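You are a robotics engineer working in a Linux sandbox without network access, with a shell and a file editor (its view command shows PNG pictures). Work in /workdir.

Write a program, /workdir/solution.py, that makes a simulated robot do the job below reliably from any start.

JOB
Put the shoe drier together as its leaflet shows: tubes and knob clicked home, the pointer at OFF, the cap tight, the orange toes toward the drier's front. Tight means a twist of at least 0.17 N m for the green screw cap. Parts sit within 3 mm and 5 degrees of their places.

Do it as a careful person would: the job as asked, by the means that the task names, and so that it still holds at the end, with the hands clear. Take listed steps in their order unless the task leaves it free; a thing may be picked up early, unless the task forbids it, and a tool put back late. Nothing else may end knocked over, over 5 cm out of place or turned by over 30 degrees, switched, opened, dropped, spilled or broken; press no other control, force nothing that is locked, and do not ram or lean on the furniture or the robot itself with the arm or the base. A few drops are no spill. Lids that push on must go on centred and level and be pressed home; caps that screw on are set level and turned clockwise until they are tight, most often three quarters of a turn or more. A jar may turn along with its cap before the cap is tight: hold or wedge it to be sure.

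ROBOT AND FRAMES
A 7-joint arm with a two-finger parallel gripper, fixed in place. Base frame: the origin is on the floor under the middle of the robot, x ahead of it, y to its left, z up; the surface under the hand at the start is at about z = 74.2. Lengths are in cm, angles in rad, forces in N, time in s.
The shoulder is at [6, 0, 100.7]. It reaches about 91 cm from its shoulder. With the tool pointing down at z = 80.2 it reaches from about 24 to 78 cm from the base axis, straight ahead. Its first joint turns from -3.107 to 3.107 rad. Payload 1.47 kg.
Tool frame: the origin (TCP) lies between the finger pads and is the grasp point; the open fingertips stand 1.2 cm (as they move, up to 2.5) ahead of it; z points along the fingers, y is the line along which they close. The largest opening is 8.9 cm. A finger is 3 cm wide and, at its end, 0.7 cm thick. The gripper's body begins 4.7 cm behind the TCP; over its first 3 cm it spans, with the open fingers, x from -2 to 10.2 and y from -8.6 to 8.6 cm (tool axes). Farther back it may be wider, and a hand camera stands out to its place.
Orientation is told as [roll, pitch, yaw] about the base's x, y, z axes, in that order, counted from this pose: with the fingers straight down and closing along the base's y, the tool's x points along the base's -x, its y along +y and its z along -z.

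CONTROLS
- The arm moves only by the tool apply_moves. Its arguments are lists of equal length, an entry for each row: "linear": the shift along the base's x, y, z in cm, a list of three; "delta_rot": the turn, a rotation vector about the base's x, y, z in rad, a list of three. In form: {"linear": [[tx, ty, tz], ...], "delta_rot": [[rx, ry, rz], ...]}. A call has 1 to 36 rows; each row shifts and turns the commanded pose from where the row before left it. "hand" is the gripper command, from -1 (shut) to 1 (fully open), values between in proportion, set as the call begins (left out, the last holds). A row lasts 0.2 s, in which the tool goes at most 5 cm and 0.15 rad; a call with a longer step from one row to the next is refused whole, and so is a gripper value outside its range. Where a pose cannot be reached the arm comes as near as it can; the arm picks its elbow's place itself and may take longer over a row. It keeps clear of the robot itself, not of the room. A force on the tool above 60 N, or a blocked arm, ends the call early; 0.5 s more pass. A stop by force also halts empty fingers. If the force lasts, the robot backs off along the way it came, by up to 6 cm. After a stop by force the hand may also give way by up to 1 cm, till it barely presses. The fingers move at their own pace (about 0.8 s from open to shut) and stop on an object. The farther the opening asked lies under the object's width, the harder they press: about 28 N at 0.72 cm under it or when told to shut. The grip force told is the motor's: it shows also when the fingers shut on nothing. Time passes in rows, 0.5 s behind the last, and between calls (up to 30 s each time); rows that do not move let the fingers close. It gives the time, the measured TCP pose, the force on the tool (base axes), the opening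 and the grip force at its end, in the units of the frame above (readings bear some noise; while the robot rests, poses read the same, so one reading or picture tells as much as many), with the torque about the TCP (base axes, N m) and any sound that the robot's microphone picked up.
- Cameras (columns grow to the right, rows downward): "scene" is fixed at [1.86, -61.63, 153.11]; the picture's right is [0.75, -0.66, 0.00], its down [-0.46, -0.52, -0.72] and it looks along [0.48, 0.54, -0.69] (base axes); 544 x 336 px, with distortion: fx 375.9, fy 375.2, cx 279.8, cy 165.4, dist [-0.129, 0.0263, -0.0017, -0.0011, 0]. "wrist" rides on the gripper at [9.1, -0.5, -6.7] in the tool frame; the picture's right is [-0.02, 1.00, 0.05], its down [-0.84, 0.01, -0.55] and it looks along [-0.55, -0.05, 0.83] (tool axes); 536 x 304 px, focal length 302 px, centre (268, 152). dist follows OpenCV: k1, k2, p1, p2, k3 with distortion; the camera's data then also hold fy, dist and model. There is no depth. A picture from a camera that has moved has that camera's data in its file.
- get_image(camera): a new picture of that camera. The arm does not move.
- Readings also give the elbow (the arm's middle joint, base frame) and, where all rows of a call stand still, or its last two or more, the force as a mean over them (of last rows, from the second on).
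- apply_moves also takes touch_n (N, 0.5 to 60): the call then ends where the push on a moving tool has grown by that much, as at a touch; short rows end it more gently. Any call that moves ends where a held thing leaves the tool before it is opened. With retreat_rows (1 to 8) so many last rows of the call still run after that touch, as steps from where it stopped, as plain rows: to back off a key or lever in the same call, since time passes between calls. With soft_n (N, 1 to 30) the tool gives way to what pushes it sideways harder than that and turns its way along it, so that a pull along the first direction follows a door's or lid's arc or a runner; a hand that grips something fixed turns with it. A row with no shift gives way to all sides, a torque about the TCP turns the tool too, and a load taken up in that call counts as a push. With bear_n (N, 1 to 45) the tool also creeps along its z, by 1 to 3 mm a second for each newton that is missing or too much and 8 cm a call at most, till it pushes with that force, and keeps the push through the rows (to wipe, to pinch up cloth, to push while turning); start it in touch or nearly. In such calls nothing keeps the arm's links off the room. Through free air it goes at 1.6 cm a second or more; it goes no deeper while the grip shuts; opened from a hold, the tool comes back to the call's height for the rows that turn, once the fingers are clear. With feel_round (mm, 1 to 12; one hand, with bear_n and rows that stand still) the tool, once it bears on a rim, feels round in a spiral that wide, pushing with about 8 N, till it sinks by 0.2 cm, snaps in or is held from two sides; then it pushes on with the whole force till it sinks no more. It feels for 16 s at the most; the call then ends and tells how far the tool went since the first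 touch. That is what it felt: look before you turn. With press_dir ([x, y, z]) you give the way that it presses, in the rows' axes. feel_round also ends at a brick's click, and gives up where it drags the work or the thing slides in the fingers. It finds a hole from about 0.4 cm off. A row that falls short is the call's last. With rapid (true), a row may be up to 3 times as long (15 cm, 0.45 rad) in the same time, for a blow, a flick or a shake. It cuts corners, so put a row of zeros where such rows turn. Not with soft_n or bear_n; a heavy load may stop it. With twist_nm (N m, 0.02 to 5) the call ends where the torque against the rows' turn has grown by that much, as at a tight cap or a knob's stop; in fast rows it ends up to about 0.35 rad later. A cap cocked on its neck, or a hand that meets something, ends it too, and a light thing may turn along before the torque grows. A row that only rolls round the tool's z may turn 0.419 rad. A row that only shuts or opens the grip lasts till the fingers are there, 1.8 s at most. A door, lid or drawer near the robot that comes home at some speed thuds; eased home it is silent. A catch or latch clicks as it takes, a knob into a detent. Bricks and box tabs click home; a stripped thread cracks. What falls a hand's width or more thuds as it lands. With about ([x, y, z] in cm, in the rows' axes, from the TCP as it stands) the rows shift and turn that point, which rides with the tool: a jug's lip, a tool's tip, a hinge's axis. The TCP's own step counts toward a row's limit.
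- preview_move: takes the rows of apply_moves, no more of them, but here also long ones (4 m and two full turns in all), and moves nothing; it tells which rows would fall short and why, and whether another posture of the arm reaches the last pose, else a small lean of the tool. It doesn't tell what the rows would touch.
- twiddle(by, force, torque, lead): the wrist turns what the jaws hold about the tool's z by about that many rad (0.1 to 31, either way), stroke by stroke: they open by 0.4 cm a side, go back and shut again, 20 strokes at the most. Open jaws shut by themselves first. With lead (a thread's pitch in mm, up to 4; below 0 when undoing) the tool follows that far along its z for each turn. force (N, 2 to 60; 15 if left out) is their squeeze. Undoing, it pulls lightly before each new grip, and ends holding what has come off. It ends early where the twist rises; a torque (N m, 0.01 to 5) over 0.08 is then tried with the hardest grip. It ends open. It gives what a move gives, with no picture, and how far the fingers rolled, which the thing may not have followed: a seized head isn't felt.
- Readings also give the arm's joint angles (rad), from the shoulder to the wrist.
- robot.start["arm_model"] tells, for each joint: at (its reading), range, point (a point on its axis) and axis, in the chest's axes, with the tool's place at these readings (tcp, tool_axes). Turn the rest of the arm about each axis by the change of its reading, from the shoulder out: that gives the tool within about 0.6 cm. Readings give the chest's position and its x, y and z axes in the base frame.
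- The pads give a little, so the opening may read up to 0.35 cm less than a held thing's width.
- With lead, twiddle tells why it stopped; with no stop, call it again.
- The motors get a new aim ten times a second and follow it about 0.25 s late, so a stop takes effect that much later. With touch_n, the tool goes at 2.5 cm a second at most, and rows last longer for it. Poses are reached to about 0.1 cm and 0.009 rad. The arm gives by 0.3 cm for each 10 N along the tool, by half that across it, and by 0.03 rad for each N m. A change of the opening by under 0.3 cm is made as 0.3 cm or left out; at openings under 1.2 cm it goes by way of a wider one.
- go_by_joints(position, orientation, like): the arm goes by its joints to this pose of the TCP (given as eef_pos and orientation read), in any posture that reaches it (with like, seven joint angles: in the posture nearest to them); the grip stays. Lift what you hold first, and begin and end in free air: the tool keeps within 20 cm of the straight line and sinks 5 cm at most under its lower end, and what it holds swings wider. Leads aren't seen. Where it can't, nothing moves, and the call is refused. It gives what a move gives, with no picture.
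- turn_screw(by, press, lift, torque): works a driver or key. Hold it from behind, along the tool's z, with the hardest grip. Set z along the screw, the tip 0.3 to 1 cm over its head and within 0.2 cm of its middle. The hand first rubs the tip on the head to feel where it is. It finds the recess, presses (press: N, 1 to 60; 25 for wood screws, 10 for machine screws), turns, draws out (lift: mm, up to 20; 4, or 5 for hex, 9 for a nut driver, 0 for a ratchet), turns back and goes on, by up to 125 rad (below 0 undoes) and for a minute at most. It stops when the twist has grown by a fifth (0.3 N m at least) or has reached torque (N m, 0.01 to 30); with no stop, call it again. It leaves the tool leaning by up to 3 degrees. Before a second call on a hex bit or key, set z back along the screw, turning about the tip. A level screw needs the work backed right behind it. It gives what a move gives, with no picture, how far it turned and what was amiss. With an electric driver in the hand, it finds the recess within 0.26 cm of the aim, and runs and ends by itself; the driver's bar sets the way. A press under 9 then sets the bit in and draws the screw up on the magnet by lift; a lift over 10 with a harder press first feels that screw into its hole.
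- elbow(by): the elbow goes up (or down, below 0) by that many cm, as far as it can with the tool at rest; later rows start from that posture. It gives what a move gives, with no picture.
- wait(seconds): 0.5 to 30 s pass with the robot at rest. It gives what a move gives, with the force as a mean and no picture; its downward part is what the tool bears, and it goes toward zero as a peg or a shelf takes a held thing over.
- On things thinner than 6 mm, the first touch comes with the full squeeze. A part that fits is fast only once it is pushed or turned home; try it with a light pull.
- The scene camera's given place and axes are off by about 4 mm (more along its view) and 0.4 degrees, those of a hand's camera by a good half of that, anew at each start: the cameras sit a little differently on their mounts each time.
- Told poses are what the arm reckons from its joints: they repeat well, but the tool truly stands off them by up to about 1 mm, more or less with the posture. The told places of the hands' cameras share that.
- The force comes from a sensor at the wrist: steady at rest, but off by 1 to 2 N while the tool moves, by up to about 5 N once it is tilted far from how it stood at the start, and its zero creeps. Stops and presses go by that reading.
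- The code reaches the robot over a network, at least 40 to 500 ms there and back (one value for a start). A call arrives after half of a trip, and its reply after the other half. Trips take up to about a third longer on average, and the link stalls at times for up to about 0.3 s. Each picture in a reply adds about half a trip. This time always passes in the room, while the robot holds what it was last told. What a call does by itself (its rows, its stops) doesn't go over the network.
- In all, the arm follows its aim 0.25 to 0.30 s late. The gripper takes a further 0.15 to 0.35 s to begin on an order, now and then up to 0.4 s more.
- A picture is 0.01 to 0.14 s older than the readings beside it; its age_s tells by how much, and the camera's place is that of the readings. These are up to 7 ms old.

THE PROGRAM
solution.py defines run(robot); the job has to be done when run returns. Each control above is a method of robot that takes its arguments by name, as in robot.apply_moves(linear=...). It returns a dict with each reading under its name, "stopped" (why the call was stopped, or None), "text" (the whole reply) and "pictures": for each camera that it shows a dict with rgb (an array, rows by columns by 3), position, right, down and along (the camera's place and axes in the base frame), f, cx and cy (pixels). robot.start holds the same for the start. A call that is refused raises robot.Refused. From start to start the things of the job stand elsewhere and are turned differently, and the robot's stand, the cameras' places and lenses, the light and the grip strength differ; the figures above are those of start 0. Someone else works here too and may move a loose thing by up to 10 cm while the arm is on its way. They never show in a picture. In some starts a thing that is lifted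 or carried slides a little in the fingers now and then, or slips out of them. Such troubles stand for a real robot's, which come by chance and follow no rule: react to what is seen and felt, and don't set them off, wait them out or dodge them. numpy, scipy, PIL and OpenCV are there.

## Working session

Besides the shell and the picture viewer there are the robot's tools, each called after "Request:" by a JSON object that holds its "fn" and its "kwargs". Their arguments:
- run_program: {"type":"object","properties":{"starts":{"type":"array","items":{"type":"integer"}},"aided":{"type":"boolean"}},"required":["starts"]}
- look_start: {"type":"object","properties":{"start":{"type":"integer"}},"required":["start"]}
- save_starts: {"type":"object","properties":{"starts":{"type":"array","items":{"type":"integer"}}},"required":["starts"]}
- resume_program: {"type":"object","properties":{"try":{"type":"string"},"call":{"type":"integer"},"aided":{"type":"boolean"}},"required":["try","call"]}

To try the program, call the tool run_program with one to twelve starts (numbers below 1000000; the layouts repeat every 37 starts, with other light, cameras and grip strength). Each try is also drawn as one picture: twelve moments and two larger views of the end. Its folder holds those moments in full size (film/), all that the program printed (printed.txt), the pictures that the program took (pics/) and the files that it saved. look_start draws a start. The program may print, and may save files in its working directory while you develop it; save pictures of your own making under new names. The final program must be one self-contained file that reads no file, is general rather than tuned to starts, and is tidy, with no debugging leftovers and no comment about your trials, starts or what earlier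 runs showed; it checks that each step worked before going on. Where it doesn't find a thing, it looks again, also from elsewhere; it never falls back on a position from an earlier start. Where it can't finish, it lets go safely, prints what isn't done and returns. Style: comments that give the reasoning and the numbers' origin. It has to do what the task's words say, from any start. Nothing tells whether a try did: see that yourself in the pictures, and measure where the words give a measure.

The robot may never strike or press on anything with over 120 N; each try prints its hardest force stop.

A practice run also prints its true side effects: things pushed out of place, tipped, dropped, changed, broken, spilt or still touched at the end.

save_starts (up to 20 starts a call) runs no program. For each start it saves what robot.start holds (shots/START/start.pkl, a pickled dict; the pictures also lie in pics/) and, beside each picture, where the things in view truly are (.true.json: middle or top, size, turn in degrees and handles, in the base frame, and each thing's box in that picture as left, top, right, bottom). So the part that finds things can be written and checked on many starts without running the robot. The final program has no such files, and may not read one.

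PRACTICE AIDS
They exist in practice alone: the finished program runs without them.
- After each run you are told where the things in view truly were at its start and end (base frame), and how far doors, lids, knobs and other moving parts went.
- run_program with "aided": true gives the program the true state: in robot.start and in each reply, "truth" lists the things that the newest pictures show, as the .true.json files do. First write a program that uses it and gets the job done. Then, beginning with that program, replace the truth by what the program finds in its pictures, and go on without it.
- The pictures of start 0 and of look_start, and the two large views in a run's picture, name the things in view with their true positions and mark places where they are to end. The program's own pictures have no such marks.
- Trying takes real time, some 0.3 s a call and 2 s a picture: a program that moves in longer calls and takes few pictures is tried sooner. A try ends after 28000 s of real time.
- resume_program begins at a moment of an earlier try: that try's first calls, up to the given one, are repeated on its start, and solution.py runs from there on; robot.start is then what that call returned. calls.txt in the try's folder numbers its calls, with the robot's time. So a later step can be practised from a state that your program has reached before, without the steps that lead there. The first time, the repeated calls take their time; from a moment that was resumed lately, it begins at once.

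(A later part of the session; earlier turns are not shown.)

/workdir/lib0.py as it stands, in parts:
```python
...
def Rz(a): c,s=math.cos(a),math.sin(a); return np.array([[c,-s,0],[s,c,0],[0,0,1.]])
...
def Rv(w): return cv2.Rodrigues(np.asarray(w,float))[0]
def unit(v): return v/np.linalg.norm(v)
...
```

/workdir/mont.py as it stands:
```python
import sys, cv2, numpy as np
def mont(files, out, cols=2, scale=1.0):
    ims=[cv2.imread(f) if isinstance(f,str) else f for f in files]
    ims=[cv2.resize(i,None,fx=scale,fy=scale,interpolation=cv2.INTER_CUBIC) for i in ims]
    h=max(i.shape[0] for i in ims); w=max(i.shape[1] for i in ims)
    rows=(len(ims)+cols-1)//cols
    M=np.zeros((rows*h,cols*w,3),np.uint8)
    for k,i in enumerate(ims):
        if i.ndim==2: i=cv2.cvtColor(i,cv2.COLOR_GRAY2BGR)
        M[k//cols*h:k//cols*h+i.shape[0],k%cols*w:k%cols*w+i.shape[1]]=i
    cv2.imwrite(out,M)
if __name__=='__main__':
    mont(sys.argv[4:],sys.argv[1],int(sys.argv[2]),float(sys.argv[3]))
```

View /workdir/v/a.png

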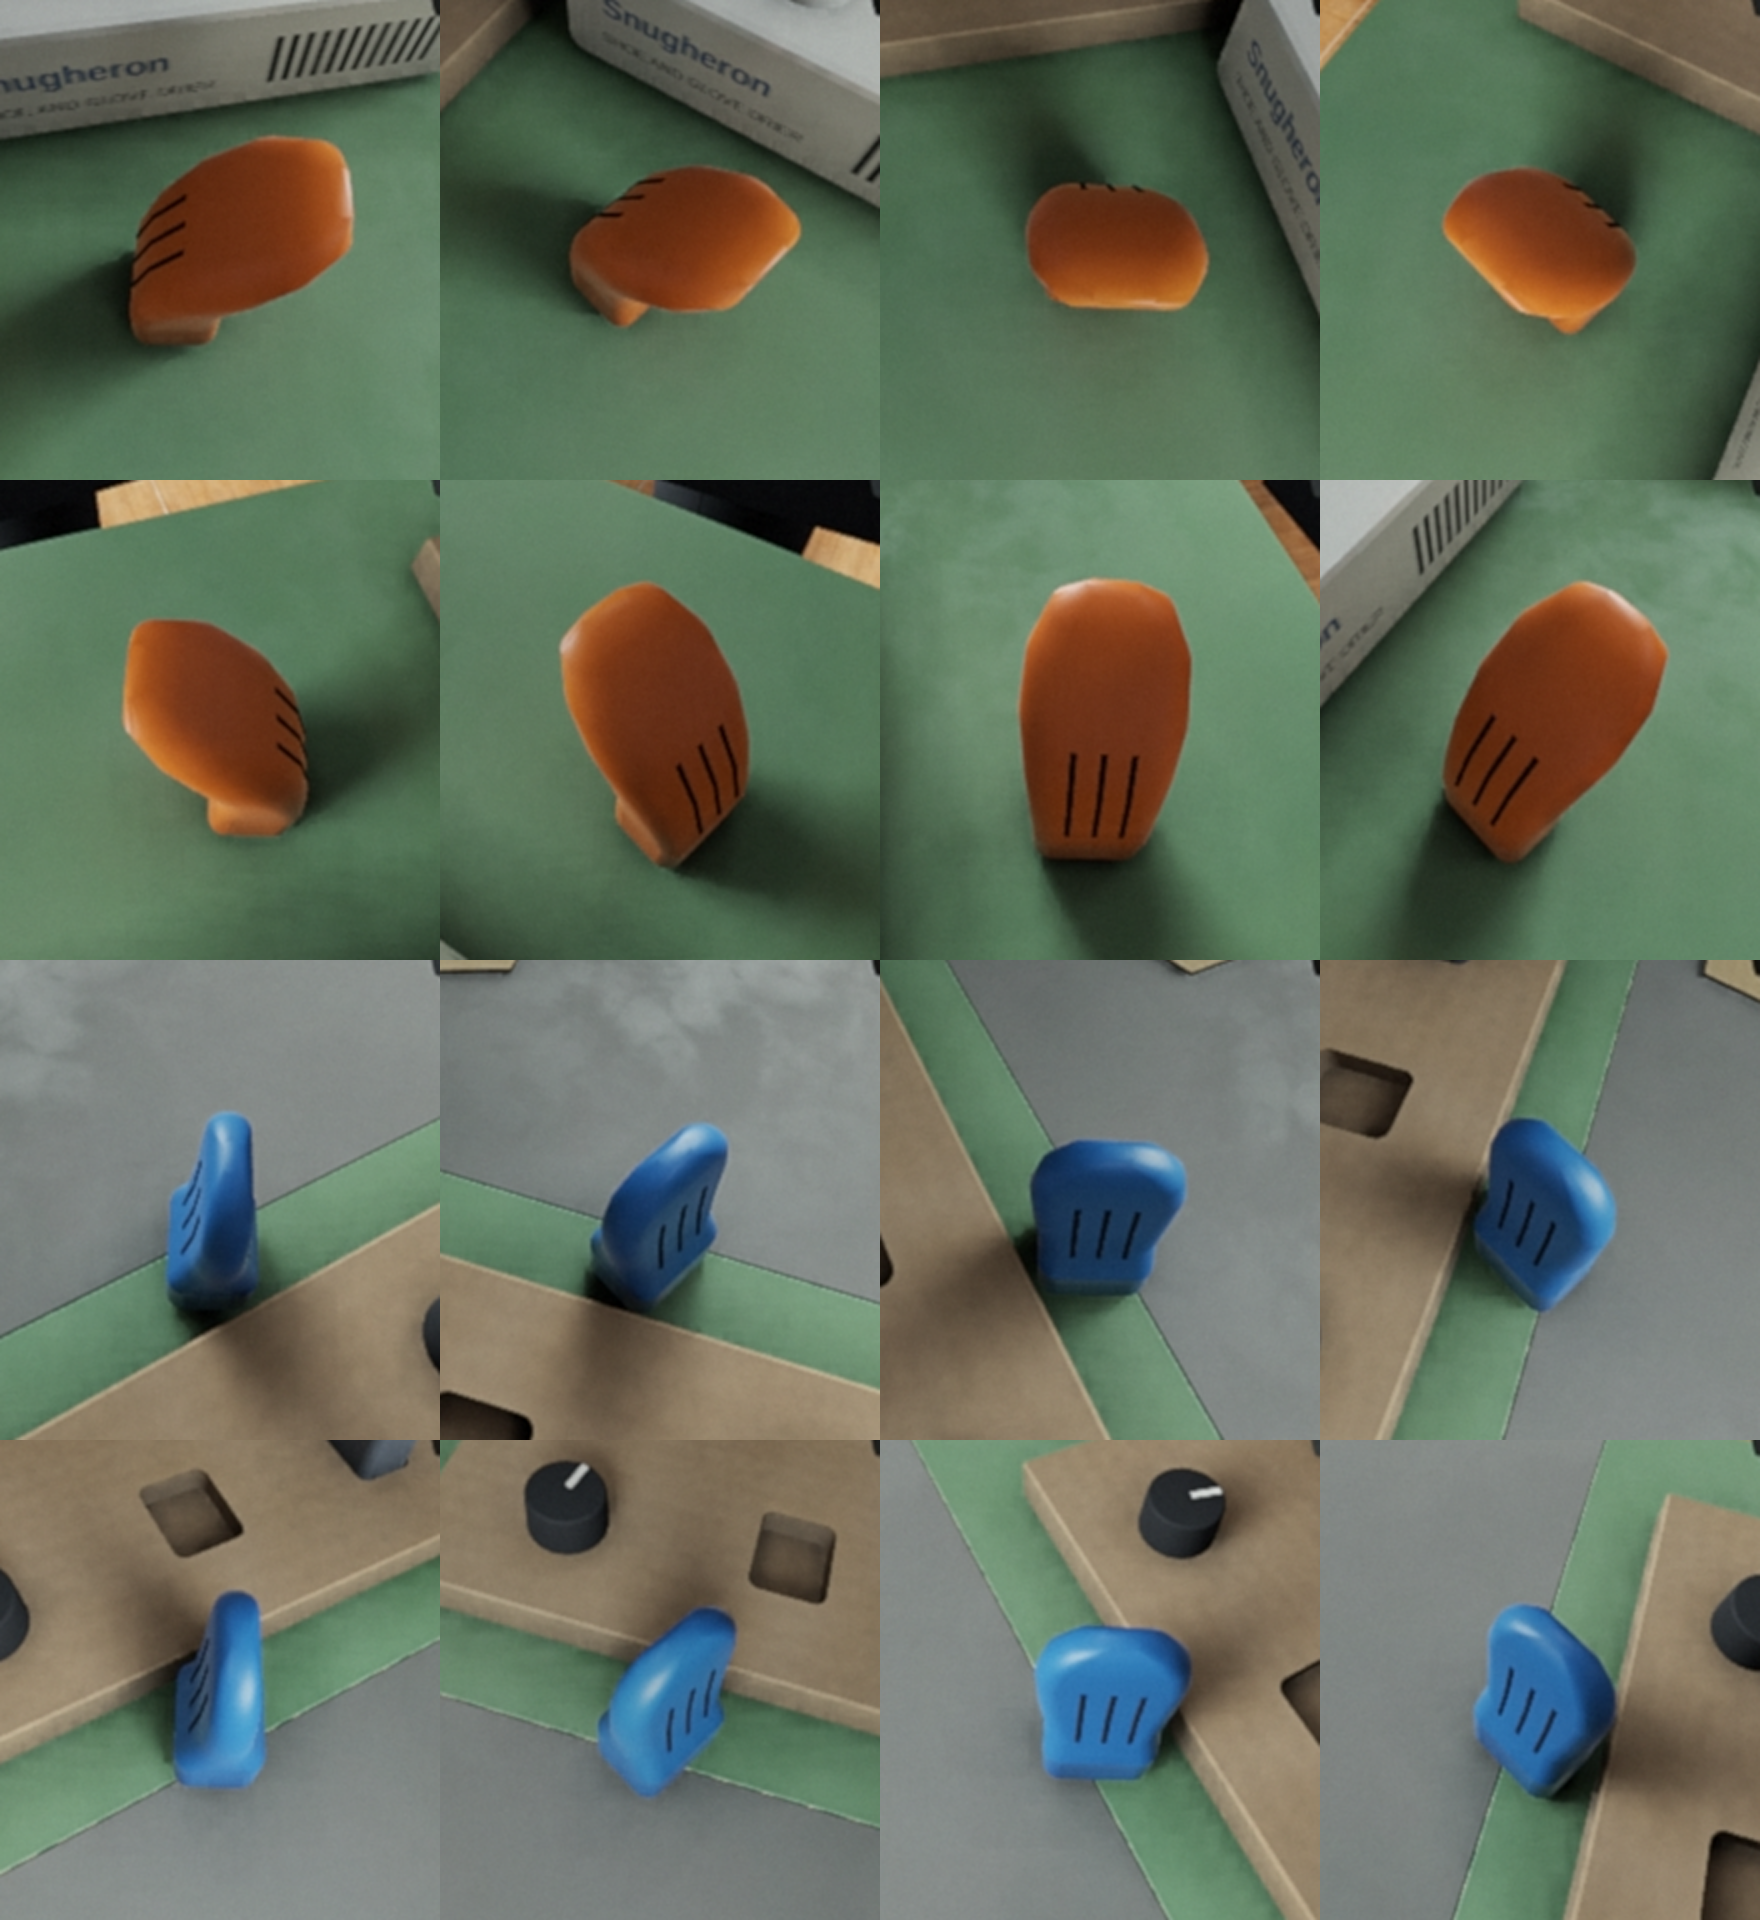

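View /workdir/v/b.png

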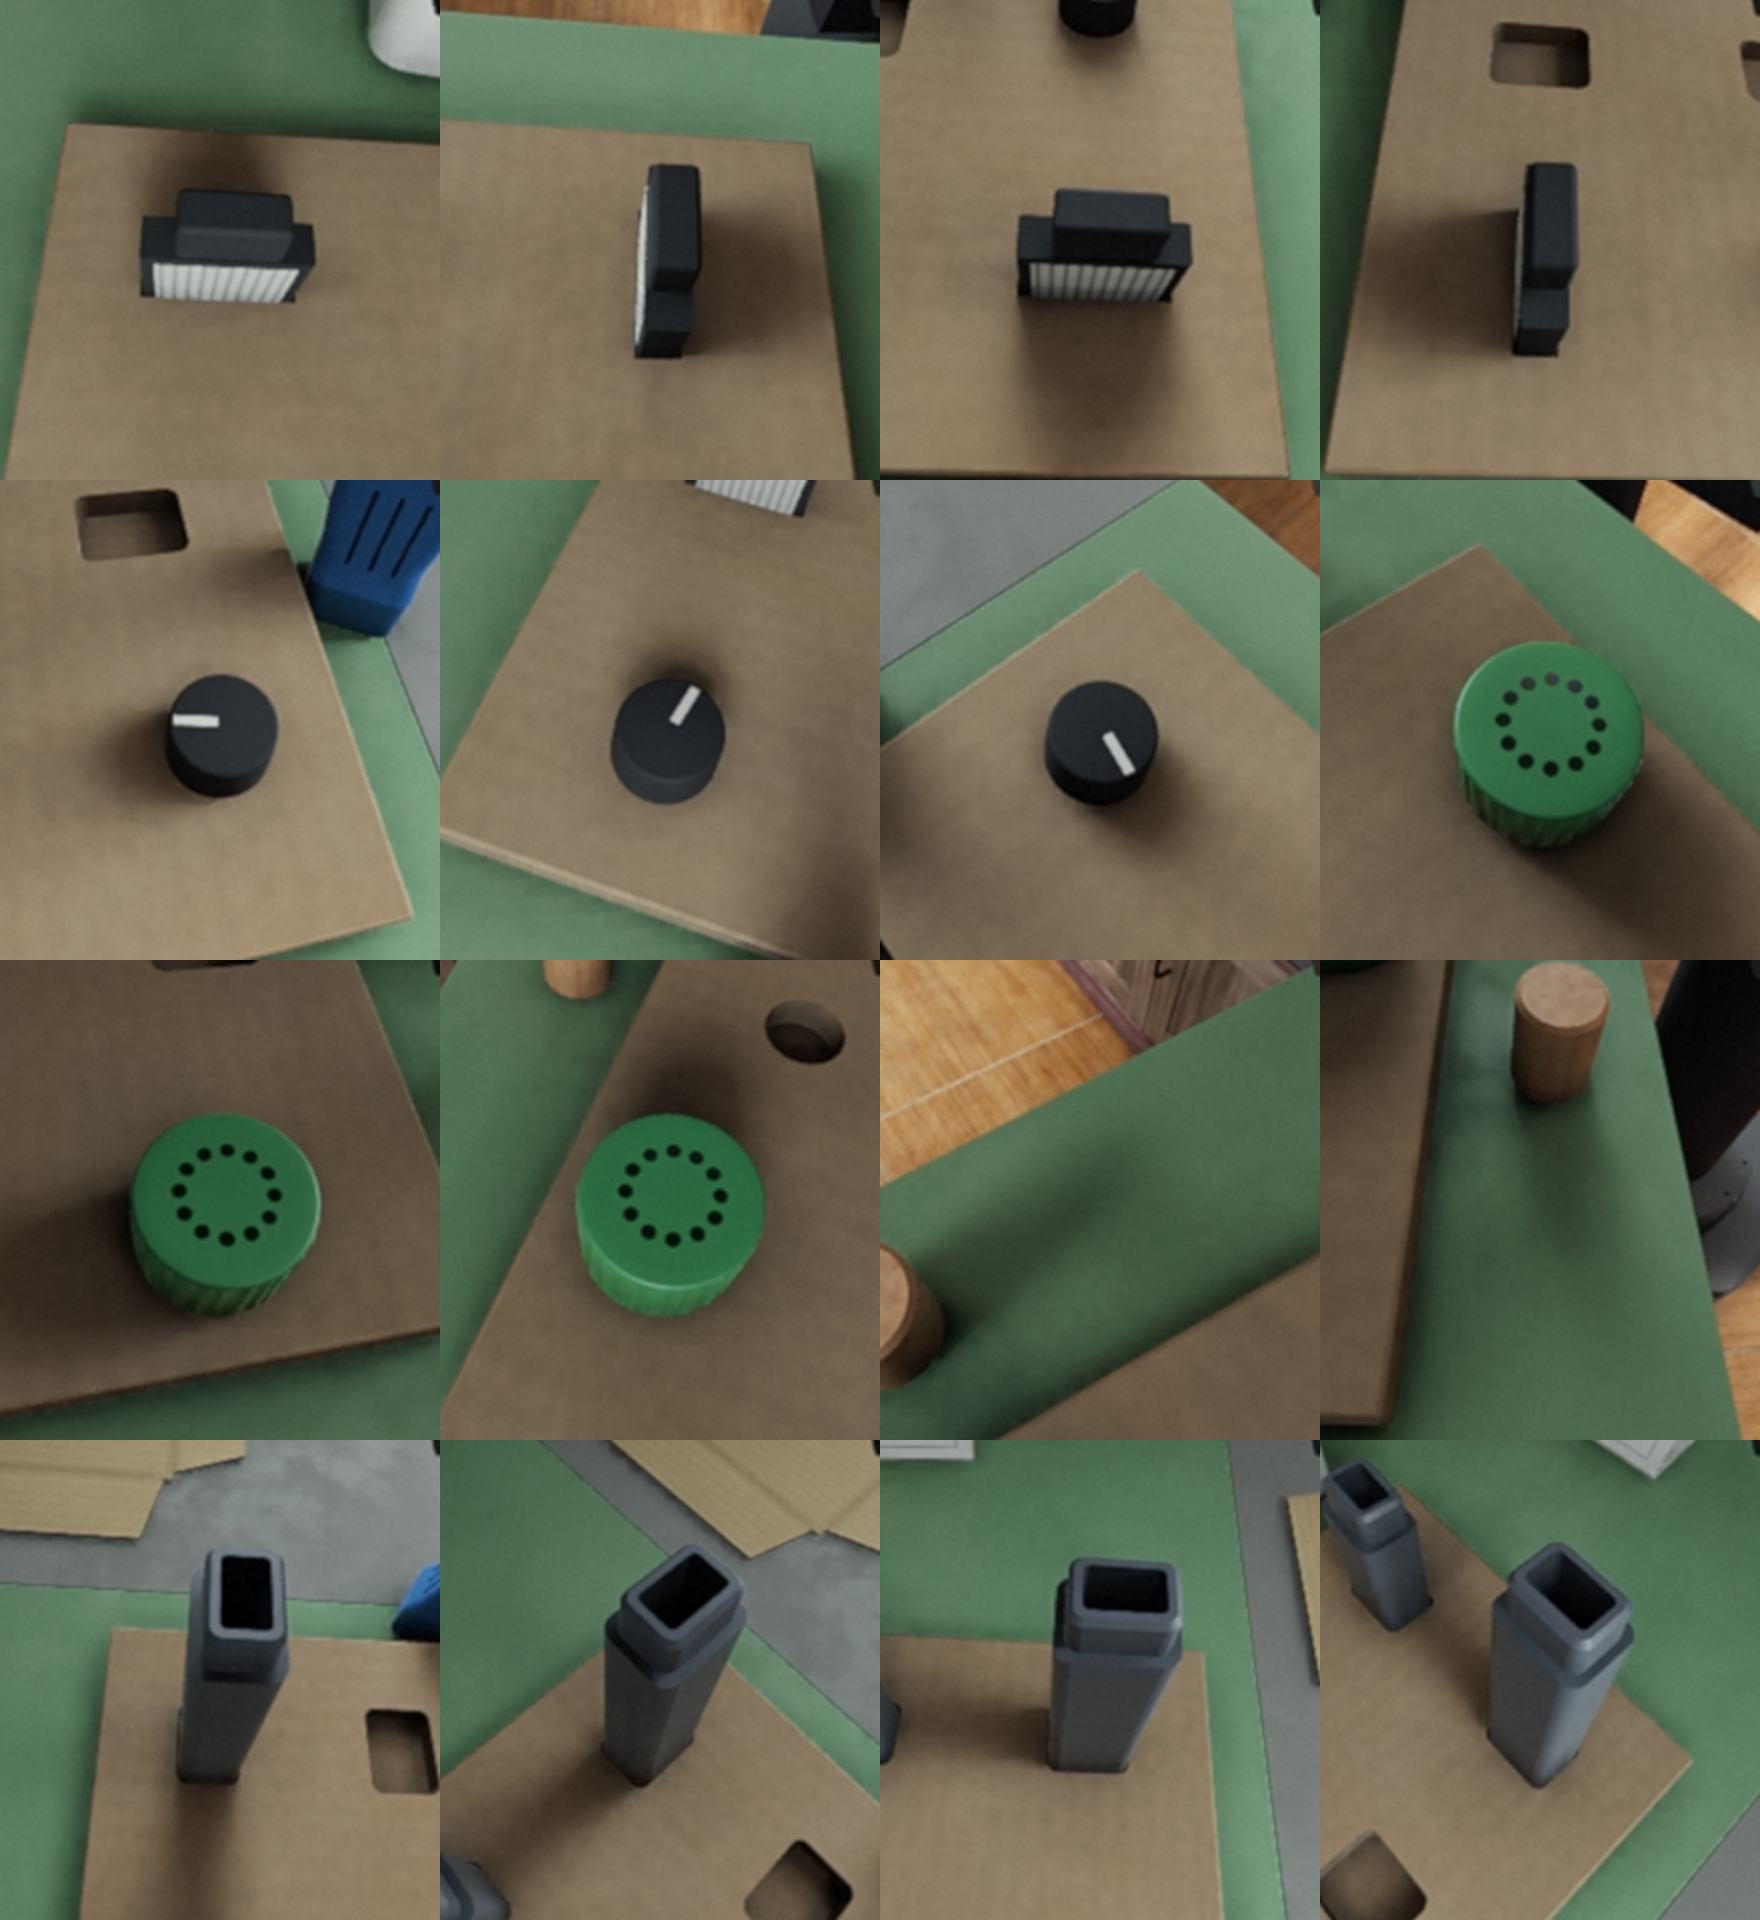

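```bash
cd /workdir; cat > b1.py <<'E'
from lib0 import *
from mont import mont
L=pickle.load(open('runs/005_start9/log.pkl','rb'))
V=[p for t,p,_,_ in L if t=='base']
s=1.053
def proj(p,X):
    C=(X-p['position'])@np.array([p['right'],p['down'],p['along']]).T
    return C[...,:2]/C[...,2:]*p['f']+[p['cx']-.5,p['cy']-.5]
gx,gy=np.meshgrid(np.arange(-13,13,.02),np.arange(8,-8,-.02))
out=[]
for h in (5.8,6.0,6.2):
    X=np.stack([gx,gy,0*gx+h],-1)*s@Rz(np.radians(-103)).T+[51.5,-4.5,73.1]
    ims=[cv2.remap(p['rgb'],proj(p,X).astype('f4'),None,cv2.INTER_CUBIC) for p in V]
    print(h,np.median(np.abs(np.array(ims,float)-np.median(ims,0)),0)[100:700,100:1200].mean())
    im=np.median(ims,0).astype('u1')[...,::-1].copy()
    if h==6:
        for x in range(-12,13):
            for y in range(-7,8): cv2.circle(im,(int((x+13)*50),int((8-y)*50)),2 if x%5 or y%5 else 4,(0,0,255),-1)
        out.append(im)
out.append(cv2.resize(L[-1][1]['rgb'][...,::-1],None,fx=2,fy=2))
mont(out,'v/a.png',1)
E
python3 b1.py
```

```text
5.8 8.247728787878788
6.0 8.959937373737374
6.2 9.6985601010101
```

View /workdir/v/a.png

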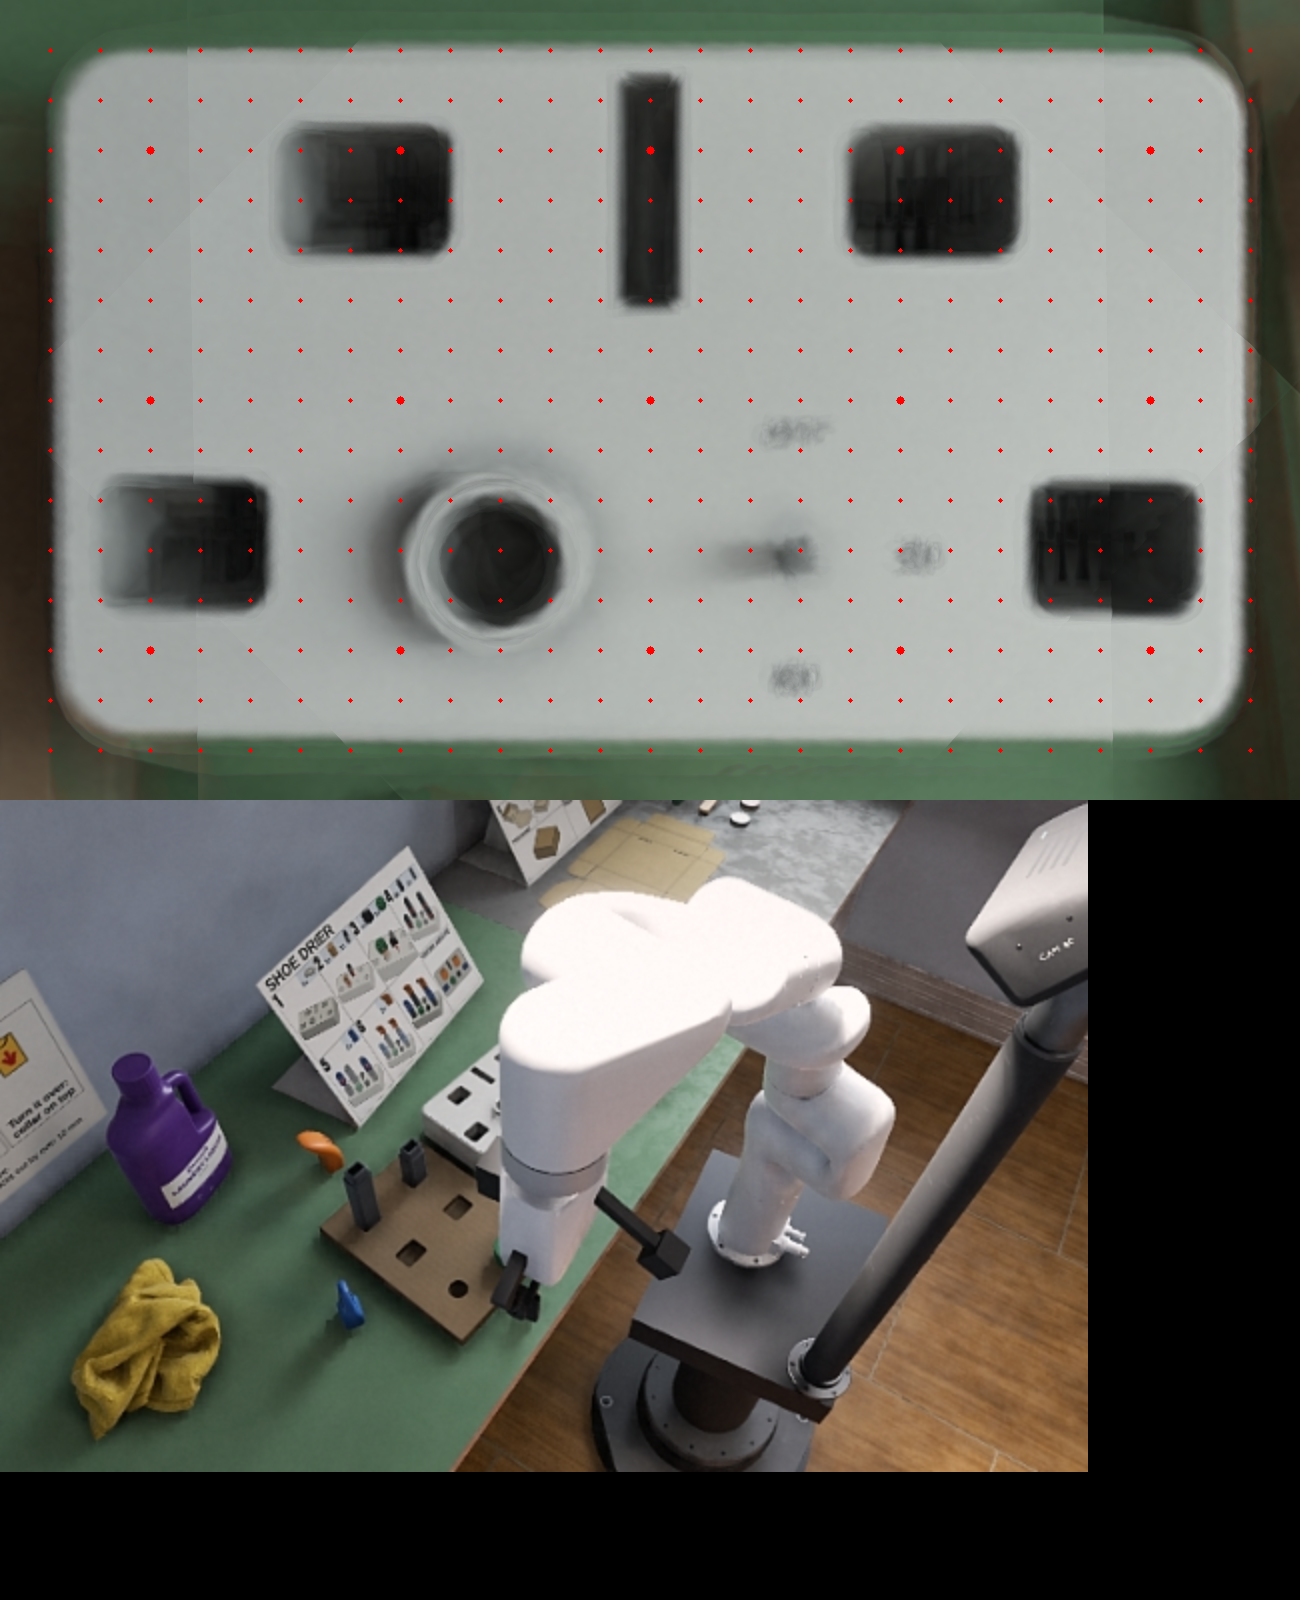

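```bash
cd /workdir; cat > ba.py <<'E'
from lib0 import *
from mont import mont
from scipy.optimize import least_squares
def cam(p,m):
    A=np.array([p['right'],p['down'],p['along']]).T
    return p['position']+A@m[:3],A@Rv(m[3:6])
def proj(p,X,m):
    c,A=cam(p,m); C=(X-c)@A
    return C[...,:2]/C[...,2:]*p['f']*(1+(m[6] if len(m)>6 else 0))+[p['cx']-.5,p['cy']-.5]
def rrect(hx,hy,r,k=4):
    a=np.linspace(0,np.pi/2,k)
    return np.concatenate([np.c_[sx*(hx-r)+r*np.cos(a+i*np.pi/2),sy*(hy-r)+r*np.sin(a+i*np.pi/2)] for i,(sx,sy) in enumerate([(1,1),(-1,1),(-1,-1),(1,-1)])])
def dens(P,n):
    Q=np.roll(P,-1,0); o=[];t=[]
    for i in range(len(P)):
        for u in (np.arange(n[i%len(n)])+.5)/n[i%len(n)]: o.append(P[i]*(1-u)+Q[i]*u); t.append(unit(Q[i]-P[i]))
    return np.array(o),np.array(t)
def circ(r,n=32):
    a=np.arange(n)*2*np.pi/n
    return np.c_[np.cos(a),np.sin(a)]*r,np.c_[-np.sin(a),np.cos(a)]
def search(img,u,n,reach,pol,thr):
    s=np.arange(-reach-1,reach+1.01,.25)
    pr=cv2.remap(img,(u[:,None]+s[:,None]*n[:,None]).astype('f4'),None,cv2.INTER_CUBIC)
    g=pr[:,4:]-pr[:,:-4]; s=s[2:-2]
    g=np.linalg.norm(g,axis=2) if g.ndim==3 else g*pol[:,None]
    pk=(g[:,1:-1]>=g[:,:-2])&(g[:,1:-1]>g[:,2:])&(g[:,1:-1]>thr)
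    k=np.argmax(pk*np.sqrt(np.abs(g[:,1:-1]))*np.exp(-.5*(s[1:-1]/reach)**2),1); i=np.arange(len(u))
    a,b,c=g[i,k],g[i,k+1],g[i,k+2]
    d=s[k+1]+.25*.5*(a-c)/np.minimum(a-2*b+c,-1e-6)
    ok=pk[i,k]&(u.min(1)>4)&(u[:,0]<img.shape[1]-5)&(u[:,1]<img.shape[0]-5)
    return u+d[:,None]*n,ok
def fit(V,imgs,P,sig,geo,sched,thr=6,draw=None):
    """geo(P,vi,sel)->X,T,pol,sel"""
    names=[k for k in P if sig.get(k,0)>0]; P0=dict(P)
    M=lambda P:np.array([P[f'm{i}'] for i in range(7)])
    for reach in sched:
        obs=[]
        for i,p in enumerate(V):
            X,T,pol,sel=geo(P,i,None); u=proj(p,X,M(P)); t=proj(p,X+.01*T,M(P))-u; t/=np.linalg.norm(t,axis=1)[:,None]
            n=np.c_[-t[:,1],t[:,0]]
            e,ok=search(imgs[i],u,n,reach,pol,thr); obs.append((e,n,ok,sel))
        def res(x):
            Q=dict(P,**dict(zip(names,x)))
            return np.concatenate([((proj(p,geo(Q,i,o[3])[0],M(Q))-o[0])*o[1]).sum(1)[o[2]] for i,(p,o) in enumerate(zip(V,obs))])
        x=np.array([P[k] for k in names],float); x0=np.array([P0[k] for k in names]); W=np.diag([1/sig[k]**2 for k in names])
        r=res(x); J=np.array([(res(x+1e-4*e)-r)/1e-4 for e in np.eye(len(x))]).T; dx=0*x
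        for it in range(8):
            w=1/(1+((r+J@dx)/(.25*reach))**2)
            H=J.T@(J*w[:,None])+W; dx=-np.linalg.solve(H,J.T@(w*r)+W@(x-x0))
        P=dict(P,**dict(zip(names,x+dx))); r=r+J@dx
    print('n',len(r),'mad',np.median(abs(r)).round(3),' '.join(f'{k}={P[k]:.{4 if k in ("m3","m4","m5","m6","yaw","s") else 3}f}' for k in names))
    if draw:
        ims=[]
        for i,p in enumerate(V):
            u=proj(p,geo(P,i,None)[0],M(P)); lo=np.maximum(u.min(0).astype(int)-10,0); hi=u.max(0).astype(int)+10
            im=p['rgb'][lo[1]:hi[1],lo[0]:hi[0],::-1]; z=draw[2]/max(im.shape)
            im=cv2.resize(im,None,fx=z,fy=z,interpolation=cv2.INTER_CUBIC)
            for q in (u-lo+.5)*z-.5: cv2.circle(im,(int(q[0]*16),int(q[1]*16)),12,(0,255,255),-1,cv2.LINE_AA,4)
            ims.append(im)
        mont(ims[:draw[3]],draw[0],draw[1])
    return P
E
cat > b2.py <<'E'
from ba import *
L=pickle.load(open('runs/005_start9/log.pkl','rb'))
V=[p for t,p,_,_ in L if t=='base']
V=[r['pictures']['wrist'] for t,r in pickle.load(open('runs/004_start9/log.pkl','rb'))[-4:]]*0+V
imgs=[p['rgb'].astype('f4').mean(2) for p in V]
P=dict(x=51.5,y=-4.5,z=79.2,yaw=np.radians(-103.3),s=1.053,bx=5.7,by=4.2,fx=9.3,fy=-2.9,hx=1.75,hy=1.35,r=.5,sx=0,sy=4.2,shx=.65,shy=2.35,nx=-3,ny=-3.1,nz=1.1,ri=1.4,ro=1.75,ox=11.8,oy=6.8,oz=-.2,**{f'm{i}':0 for i in range(7)})
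sig={k:1 for k in P}; sig.update(s=0,m0=.3,m1=.3,m2=.3,m3=.01,m4=.01,m5=.01,m6=0)
def geo(P,i,sel):
    g=type('o',(),P);Xs=[];Ts=[];pol=[]
    def add(XT,c,z,p):
        Xs.append(np.c_[XT[0]+c,0*XT[0][:,0]+z]);Ts.append(np.c_[XT[1],0*XT[0][:,0]]);pol.extend([p]*len(XT[0]))
    so=dens(rrect(g.hx,g.hy,g.r),[1,1,1,8])
    for c in [(g.bx,g.by),(-g.bx,g.by),(g.fx,g.fy),(-g.fx,g.fy)]: add(so,c,0,1)
    add(dens(np.array([(1,1),(-1,1),(-1,-1),(1,-1)])*[g.shx,g.shy],[3,10]),(g.sx,g.sy),0,1)
    add(circ(g.ri),(g.nx,g.ny),g.nz,1);add(circ(g.ro),(g.nx,g.ny),g.nz,-1)
    add(dens(rrect(g.ox,g.oy,1.6),[0,0,0,14]),(0,0),g.oz,-1)
    R=Rz(g.yaw)
    return np.concatenate(Xs)*g.s@R.T+[g.x,g.y,g.z],np.concatenate(Ts)@R.T,np.array(pol),None
P=fit(V,imgs,P,sig,geo,[6,4,2,2,1.5],draw=('v/a.png',2,900,2))
pickle.dump(P,open('base9.pkl','wb'))
sig['m6']=.1
fit(V,imgs,P,sig,geo,[2,1.5])
E
python3 b2.py
```

```text
n 2359 mad 0.181 x=51.660 y=-4.494 z=79.010 yaw=-1.7970 bx=5.772 by=4.114 fx=9.471 fy=-3.095 hx=1.745 hy=1.332 r=0.442 sx=0.004 sy=4.111 shx=0.609 shy=2.359 nx=-2.992 ny=-3.304 nz=0.795 ri=1.336 ro=1.762 ox=12.288 oy=7.115 oz=-0.140 m0=0.146 m1=-0.033 m2=0.021 m3=-0.0004 m4=-0.0009 m5=-0.0032
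n 2359 mad 0.185 x=51.662 y=-4.494 z=78.781 yaw=-1.7961 bx=5.828 by=4.153 fx=9.563 fy=-3.125 hx=1.762 hy=1.345 r=0.445 sx=0.004 sy=4.151 shx=0.614 shy=2.383 nx=-3.021 ny=-3.337 nz=0.801 ri=1.348 ro=1.779 ox=12.409 oy=7.184 oz=-0.143 m0=0.158 m1=-0.119 m2=0.012 m3=-0.0003 m4=-0.0003 m5=-0.0039 m6=-0.0010
```

View /workdir/v/a.png

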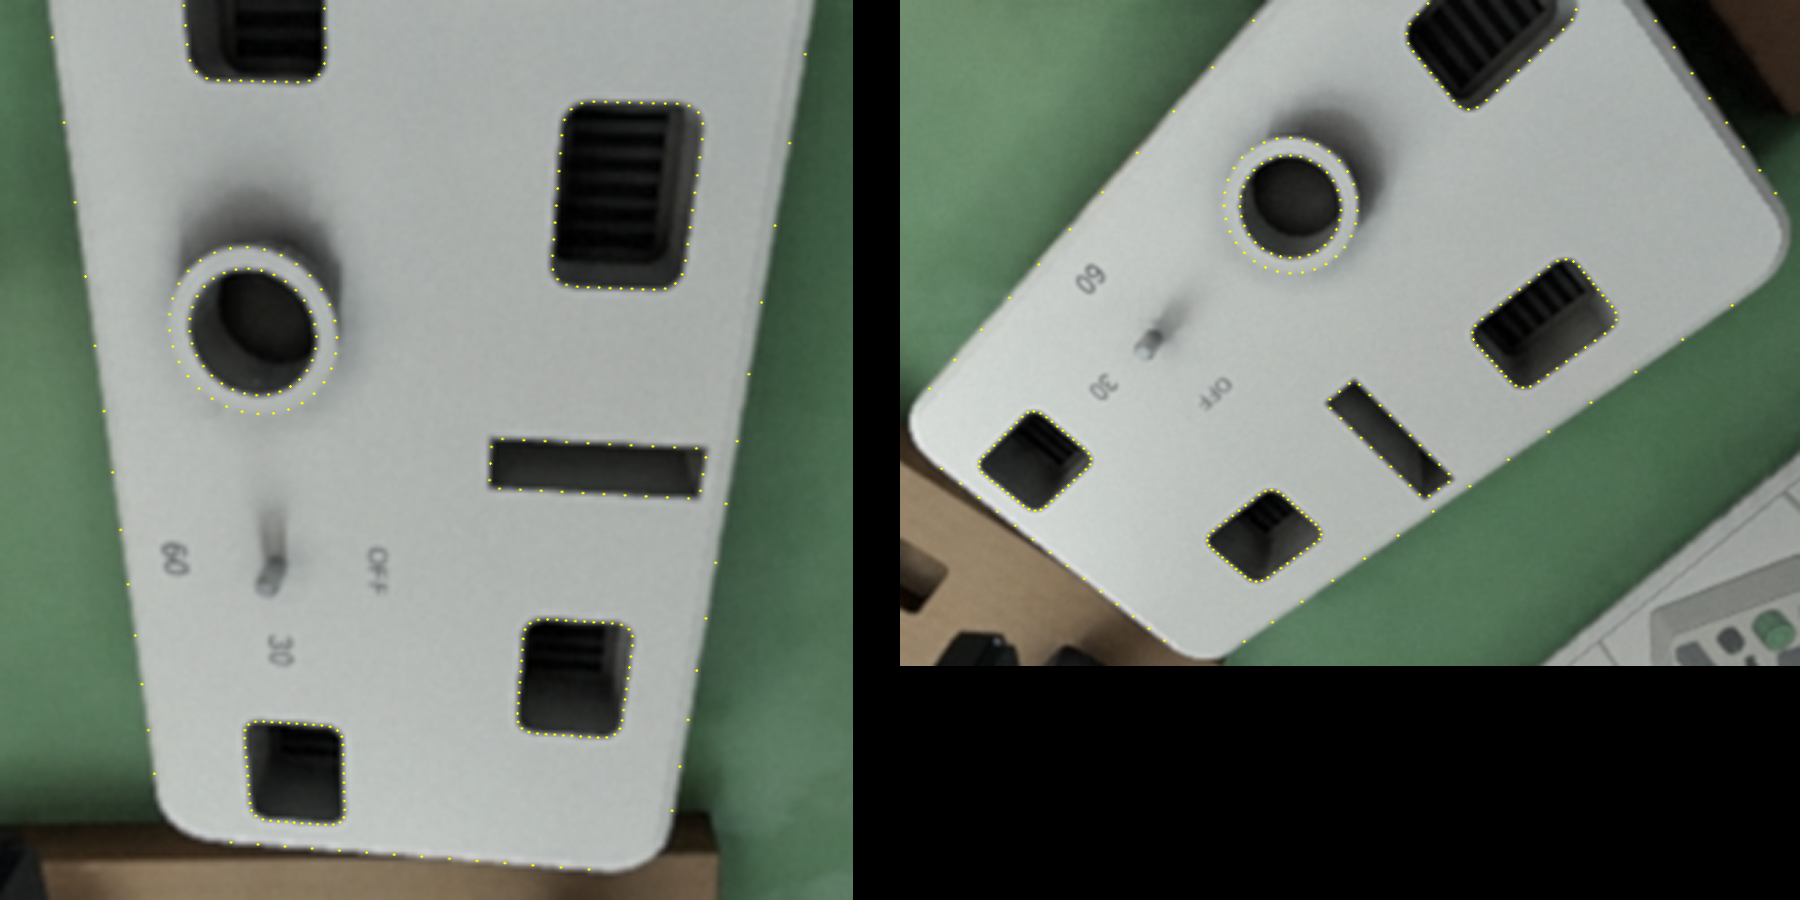

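```bash
cd /workdir; sed -i 's/\[-4:\]\]\*0+V/[-4:]]+V+[pickle.load(open("shots\/9\/start.pkl","rb"))["pictures"]["wrist"]]/; s/sig.update(s=0,/sig.update(s=0,oz=0,/; s/\[6,4,2,2,1.5\]/[6,4,2,2,1.5,1.5,1.5]/' b2.py; cat >> b2.py <<'E'
# shaft: crops
g=type('o',(),P); m=np.array([P[f'm{i}'] for i in range(7)]); ims=[]
for p in V[:12]:
    X=np.array([[3,-3.2,0],[3,-3.2,1.3]])*g.s@Rz(g.yaw).T+[g.x,g.y,g.z]
    X=np.array([[-g.nx,g.ny,0],[-g.nx,g.ny,1.3]])*g.s@Rz(g.yaw).T+[g.x,g.y,g.z]
    u=proj(p,X,m); lo=u.mean(0).astype(int)-18
    im=cv2.resize(p['rgb'][lo[1]:lo[1]+36,lo[0]:lo[0]+36,::-1],None,fx=8,fy=8,interpolation=cv2.INTER_CUBIC)
    for q in (u-lo+.5)*8-.5: cv2.circle(im,tuple(q.round().astype(int)),2,(0,0,255),-1)
    ims.append(im)
mont(ims,'v/a.png',6)
E
python3 b2.py
```

```text
n 3783 mad 0.237 x=51.662 y=-4.503 z=79.601 yaw=-1.8062 bx=5.588 by=3.970 fx=9.171 fy=-3.007 hx=1.690 hy=1.290 r=0.433 sx=0.008 sy=3.970 shx=0.585 shy=2.281 nx=-2.892 ny=-3.205 nz=0.774 ri=1.294 ro=1.708 ox=11.936 oy=6.910 m0=0.186 m1=0.292 m2=0.256 m3=0.0040 m4=-0.0055 m5=0.0040
n 3797 mad 0.233 x=51.661 y=-4.503 z=79.598 yaw=-1.8076 bx=5.562 by=3.954 fx=9.131 fy=-2.991 hx=1.682 hy=1.284 r=0.430 sx=0.005 sy=3.954 shx=0.584 shy=2.272 nx=-2.884 ny=-3.193 nz=0.773 ri=1.289 ro=1.699 ox=11.880 oy=6.879 m0=0.216 m1=0.250 m2=0.079 m3=0.0024 m4=-0.0069 m5=0.0052 m6=0.0128
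```

View /workdir/v/a.png

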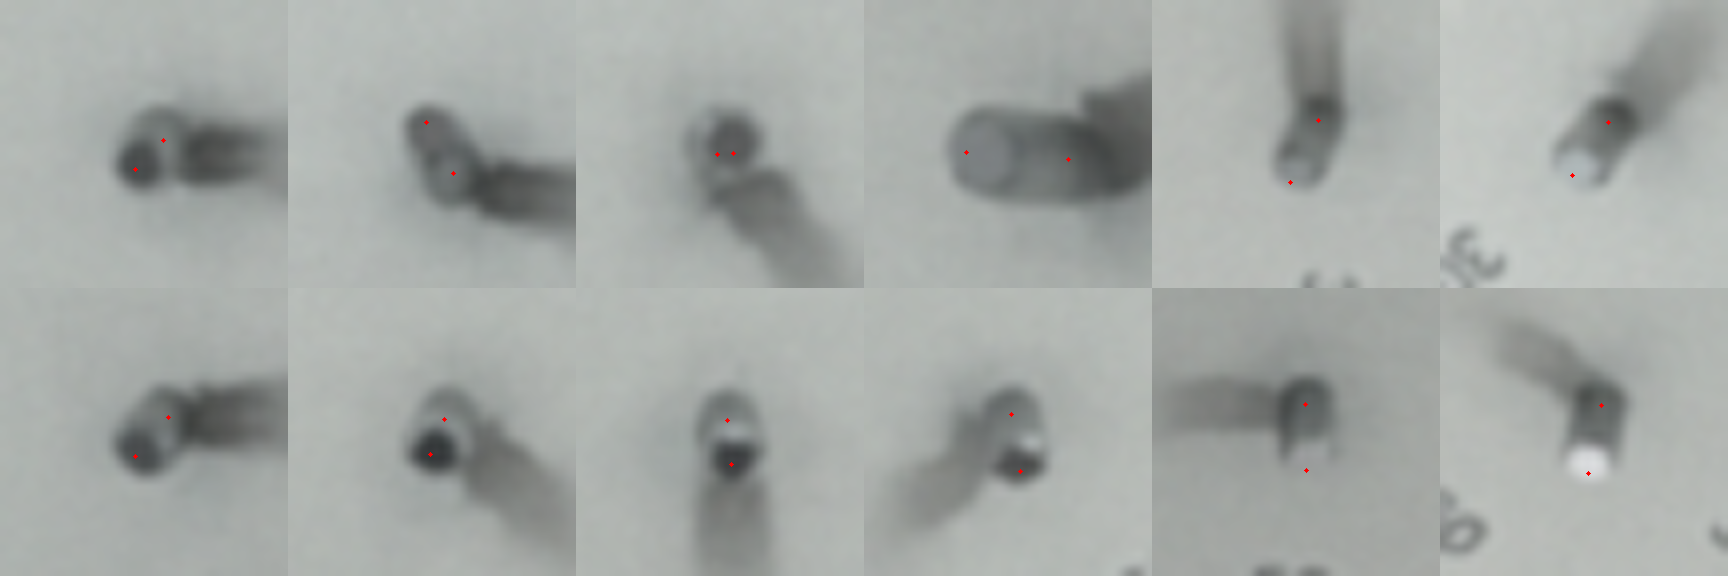

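```bash
cd /workdir; cat > shp.py <<'E'
from ba import *
import functools
@functools.lru_cache(None)
def topo(K,N):
    F=[]
    for k in range(K-1):
        for i in range(N):
            j=(i+1)%N; F+=[(k*N+i,k*N+j,k*N+N+j),(k*N+i,k*N+N+j,k*N+N+i)]
    for i in range(1,N-1): F+=[(0,i+1,i),((K-1)*N,(K-1)*N+i,(K-1)*N+i+1)]
    E={}
    for f,t in enumerate(F):
        for a in range(3): E[t[a],t[(a+1)%3]]=f
    return np.array(F),np.array([(a,b,f,E[b,a]) for (a,b),f in E.items()])
def loft(rings,k=4):
    return np.concatenate([np.c_[rrect(hx,hy,min(r,hx-.001,hy-.001),k)+[0,cy],np.full(4*k,z)] for z,hx,hy,cy,r in rings])
def mkgeo(V,rings,k=4,zmin=-1,posef=None):
    def geo(P,i,sel):
        rg=rings(P)
        if posef: R,t,s=posef(P,i)
        else: R,t,s=Rz(P['yaw']),[P['x'],P['y'],P['z']],P['s']
        X0=loft(rg,k); X=X0*s@R.T+t
        if sel is None:
            m=np.array([P[f'm{j}'] for j in range(7)]); u=proj(V[i],X,m); F,E=topo(len(rg),4*k)
            a,b=u[F[:,1]]-u[F[:,0]],u[F[:,2]]-u[F[:,0]]; fr=a[:,0]*b[:,1]-a[:,1]*b[:,0]<0
            e=E[fr[E[:,2]]&~fr[E[:,3]]]
            mask=np.zeros((304*3,536*3),'u1')
            for f in F[fr]: cv2.fillConvexPoly(mask,(u[f]*48).astype('i4'),1,8,4)
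            A=[];B=[];W=[]
            for a,b,_,_ in e:
                d=u[b]-u[a]; l=np.linalg.norm(d); n=int(l/2+.7)
                for w in (np.arange(n)+.5)/max(n,1):
                    q=((u[a]+w*d+1.0*np.array([-d[1],d[0]])/l)*3).round().astype(int)
                    if 0<=q[0]<536*3 and 0<=q[1]<304*3 and not mask[q[1],q[0]] and X0[a,2]*(1-w)+X0[b,2]*w>zmin: A.append(a);B.append(b);W.append(w)
            sel=np.array(A),np.array(B),np.array(W)[:,None]
        A,B,W=sel; T=X[B]-X[A]
        return X[A]+W*T,T/np.linalg.norm(T,axis=1)[:,None],np.ones(len(A)),sel
    return geo
if __name__=='__main__':
  L=pickle.load(open('runs/005_start9/log.pkl','rb')); PB=pickle.load(open('base9.pkl','rb'))
  mt={f'm{i}':PB[f'm{i}'] for i in range(7)}; dz=PB['z']-79.42
  def run(tag,xyz,yaw,sh,rings,out,k=4,zmin=-1,s0=.3,sg={}):
    V=[p for t,p,_,_ in L if t==tag]; imgs=[p['rgb'].astype('f4') for p in V]
    P=dict(x=xyz[0],y=xyz[1],z=xyz[2]+dz,yaw=np.radians(yaw),s=1.053,**sh,**mt)
    sig=dict(x=1,y=1,yaw=.1); geo=mkgeo(V,rings,k,zmin); print(tag)
    P=fit(V,imgs,P,sig,geo,[10,6])
    sig.update({k:s0 for k in sh}); sig.update(sg)
    return fit(V,imgs,P,sig,geo,[6,4,3,2,2,1.5,1.5],draw=(out,4,440,4))
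  def table(T):
    sh={f'{n}{i}':v for i,row in enumerate(T) for n,v in zip('habcr',row)}
    return sh,lambda P:[[P[f'{n}{i}'] for n in 'habcr'] for i in range(len(T))]
  o=np.array([36.9,1.3,73.1])+Rz(np.radians(-28))@[0,1.3,0]
  run('orange',o,-28,*table([(0,1.85,1.45,0,.5),(1.8,1.85,1.45,0,.5),(3.6,2.15,1.2,-.1,.7),(5.7,2.3,1.,-1,.7),(7.5,2.05,.85,-2.3,.7),(8.5,1.4,.5,-3.4,.45)]),'v/1.png',sg=dict(h0=0,c0=0,c1=0))
  sh,rg=table([(0,1.85,1.45,0,.5),(1.8,1.85,1.45,0,.5),(3,1.85,.9,0,.6),(5.2,2.1,.7,0,.6),(7,1.85,.6,0,.5),(8,1,.4,0,.35)])
  run('blue',[37.7,-44.6,73.1],-126,sh,rg,'v/2.png',sg=dict(h0=0,**{f'c{i}':0 for i in range(6)}))
  run('tube',[51,-37.6,73.95],-96,dict(a=1.7,b=1.3,r=.5,h=12.6,a2=1.45,b2=1.05,r2=.4,H=14,ch=.1),lambda P:[(0,P['a'],P['b'],0,P['r']),(P['h'],P['a'],P['b'],0,P['r']),(P['h']+.01,P['a2'],P['b2'],0,P['r2']),(P['H']-.2,P['a2'],P['b2'],0,P['r2']),(P['H'],P['a2']-P['ch'],P['b2']-P['ch'],0,P['r2']-P['ch'])],'v/3.png',zmin=1.4)
  run('filter',[33.7,-25.1,73.95],84,dict(a=.55,b=2.3,h=4.5,a2=.55,b2=1.4,H=6.1),lambda P:[(0,P['a'],P['b'],0,.03),(P['h'],P['a'],P['b'],0,.03),(P['h']+.01,P['a2'],P['b2'],0,.1),(P['H'],P['a2'],P['b2'],0,.1)],'v/4.png',zmin=1.3)
  run('knob',[32.5,-37,75.2],-19,dict(a=1.55,b=1.4,H=1.8),lambda P:[(0,P['a'],P['a'],0,9),(P['H'],P['b'],P['b'],0,9)],'v/5.png',k=8,sg=dict(yaw=0))
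  run('cap',[36.5,21.2,75.2],-19,dict(a=2.15,b=2.1,H=2.8),lambda P:[(0,P['a'],P['a'],0,9),(P['H'],P['b'],P['b'],0,9)],'v/6.png',k=8,sg=dict(yaw=0))
  mont([f'v/{i}.png' for i in (1,2,3)],'v/a.png',1)
E
python3 shp.py
```

```text
orange
n 1393 mad 0.9 x=37.658 y=2.391 yaw=-0.4893
n 1322 mad 0.37 x=37.692 y=2.424 yaw=-0.4926 a0=1.846 b0=1.470 r0=0.597 h1=1.937 a1=1.761 b1=1.506 r1=0.459 h2=4.221 a2=2.014 b2=1.434 c2=-0.342 r2=0.996 h3=5.975 a3=2.242 b3=1.164 c3=-1.248 r3=0.924 h4=7.398 a4=2.102 b4=0.913 c4=-2.391 r4=0.722 h5=8.266 a5=1.544 b5=0.544 c5=-3.438 r5=0.605
blue
n 1118 mad 0.594 x=37.836 y=-44.583 yaw=-2.1946
n 1080 mad 0.335 x=37.836 y=-44.597 yaw=-2.1958 a0=1.838 b0=1.449 r0=0.607 h1=1.881 a1=1.857 b1=1.475 r1=0.604 h2=2.994 a2=1.956 b2=0.777 r2=0.552 h3=5.461 a3=2.108 b3=0.670 r3=0.551 h4=7.011 a4=1.813 b4=0.579 r4=0.496 h5=7.720 a5=1.114 b5=0.470 r5=0.285
tube
n 1048 mad 1.048 x=51.148 y=-37.556 yaw=-1.6918
n 1033 mad 0.313 x=51.148 y=-37.553 yaw=-1.6889 a=1.702 b=1.289 r=0.501 h=12.375 a2=1.363 b2=0.972 r2=0.328 H=14.030 ch=0.100
filter
n 361 mad 1.134 x=33.786 y=-25.077 yaw=1.4559
n 343 mad 0.281 x=33.778 y=-25.078 yaw=1.4617 a=0.536 b=2.304 h=4.390 a2=0.516 b2=1.316 H=6.049
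knob
n 288 mad 0.493 x=32.655 y=-36.991 yaw=-0.3370
n 288 mad 0.331 x=32.660 y=-36.989 a=1.564 b=1.446 H=1.763
cap
n 480 mad 0.697 x=36.604 y=21.279 yaw=-0.3518
n 466 mad 0.46 x=36.592 y=21.287 a=2.144 b=2.113 H=2.783
```

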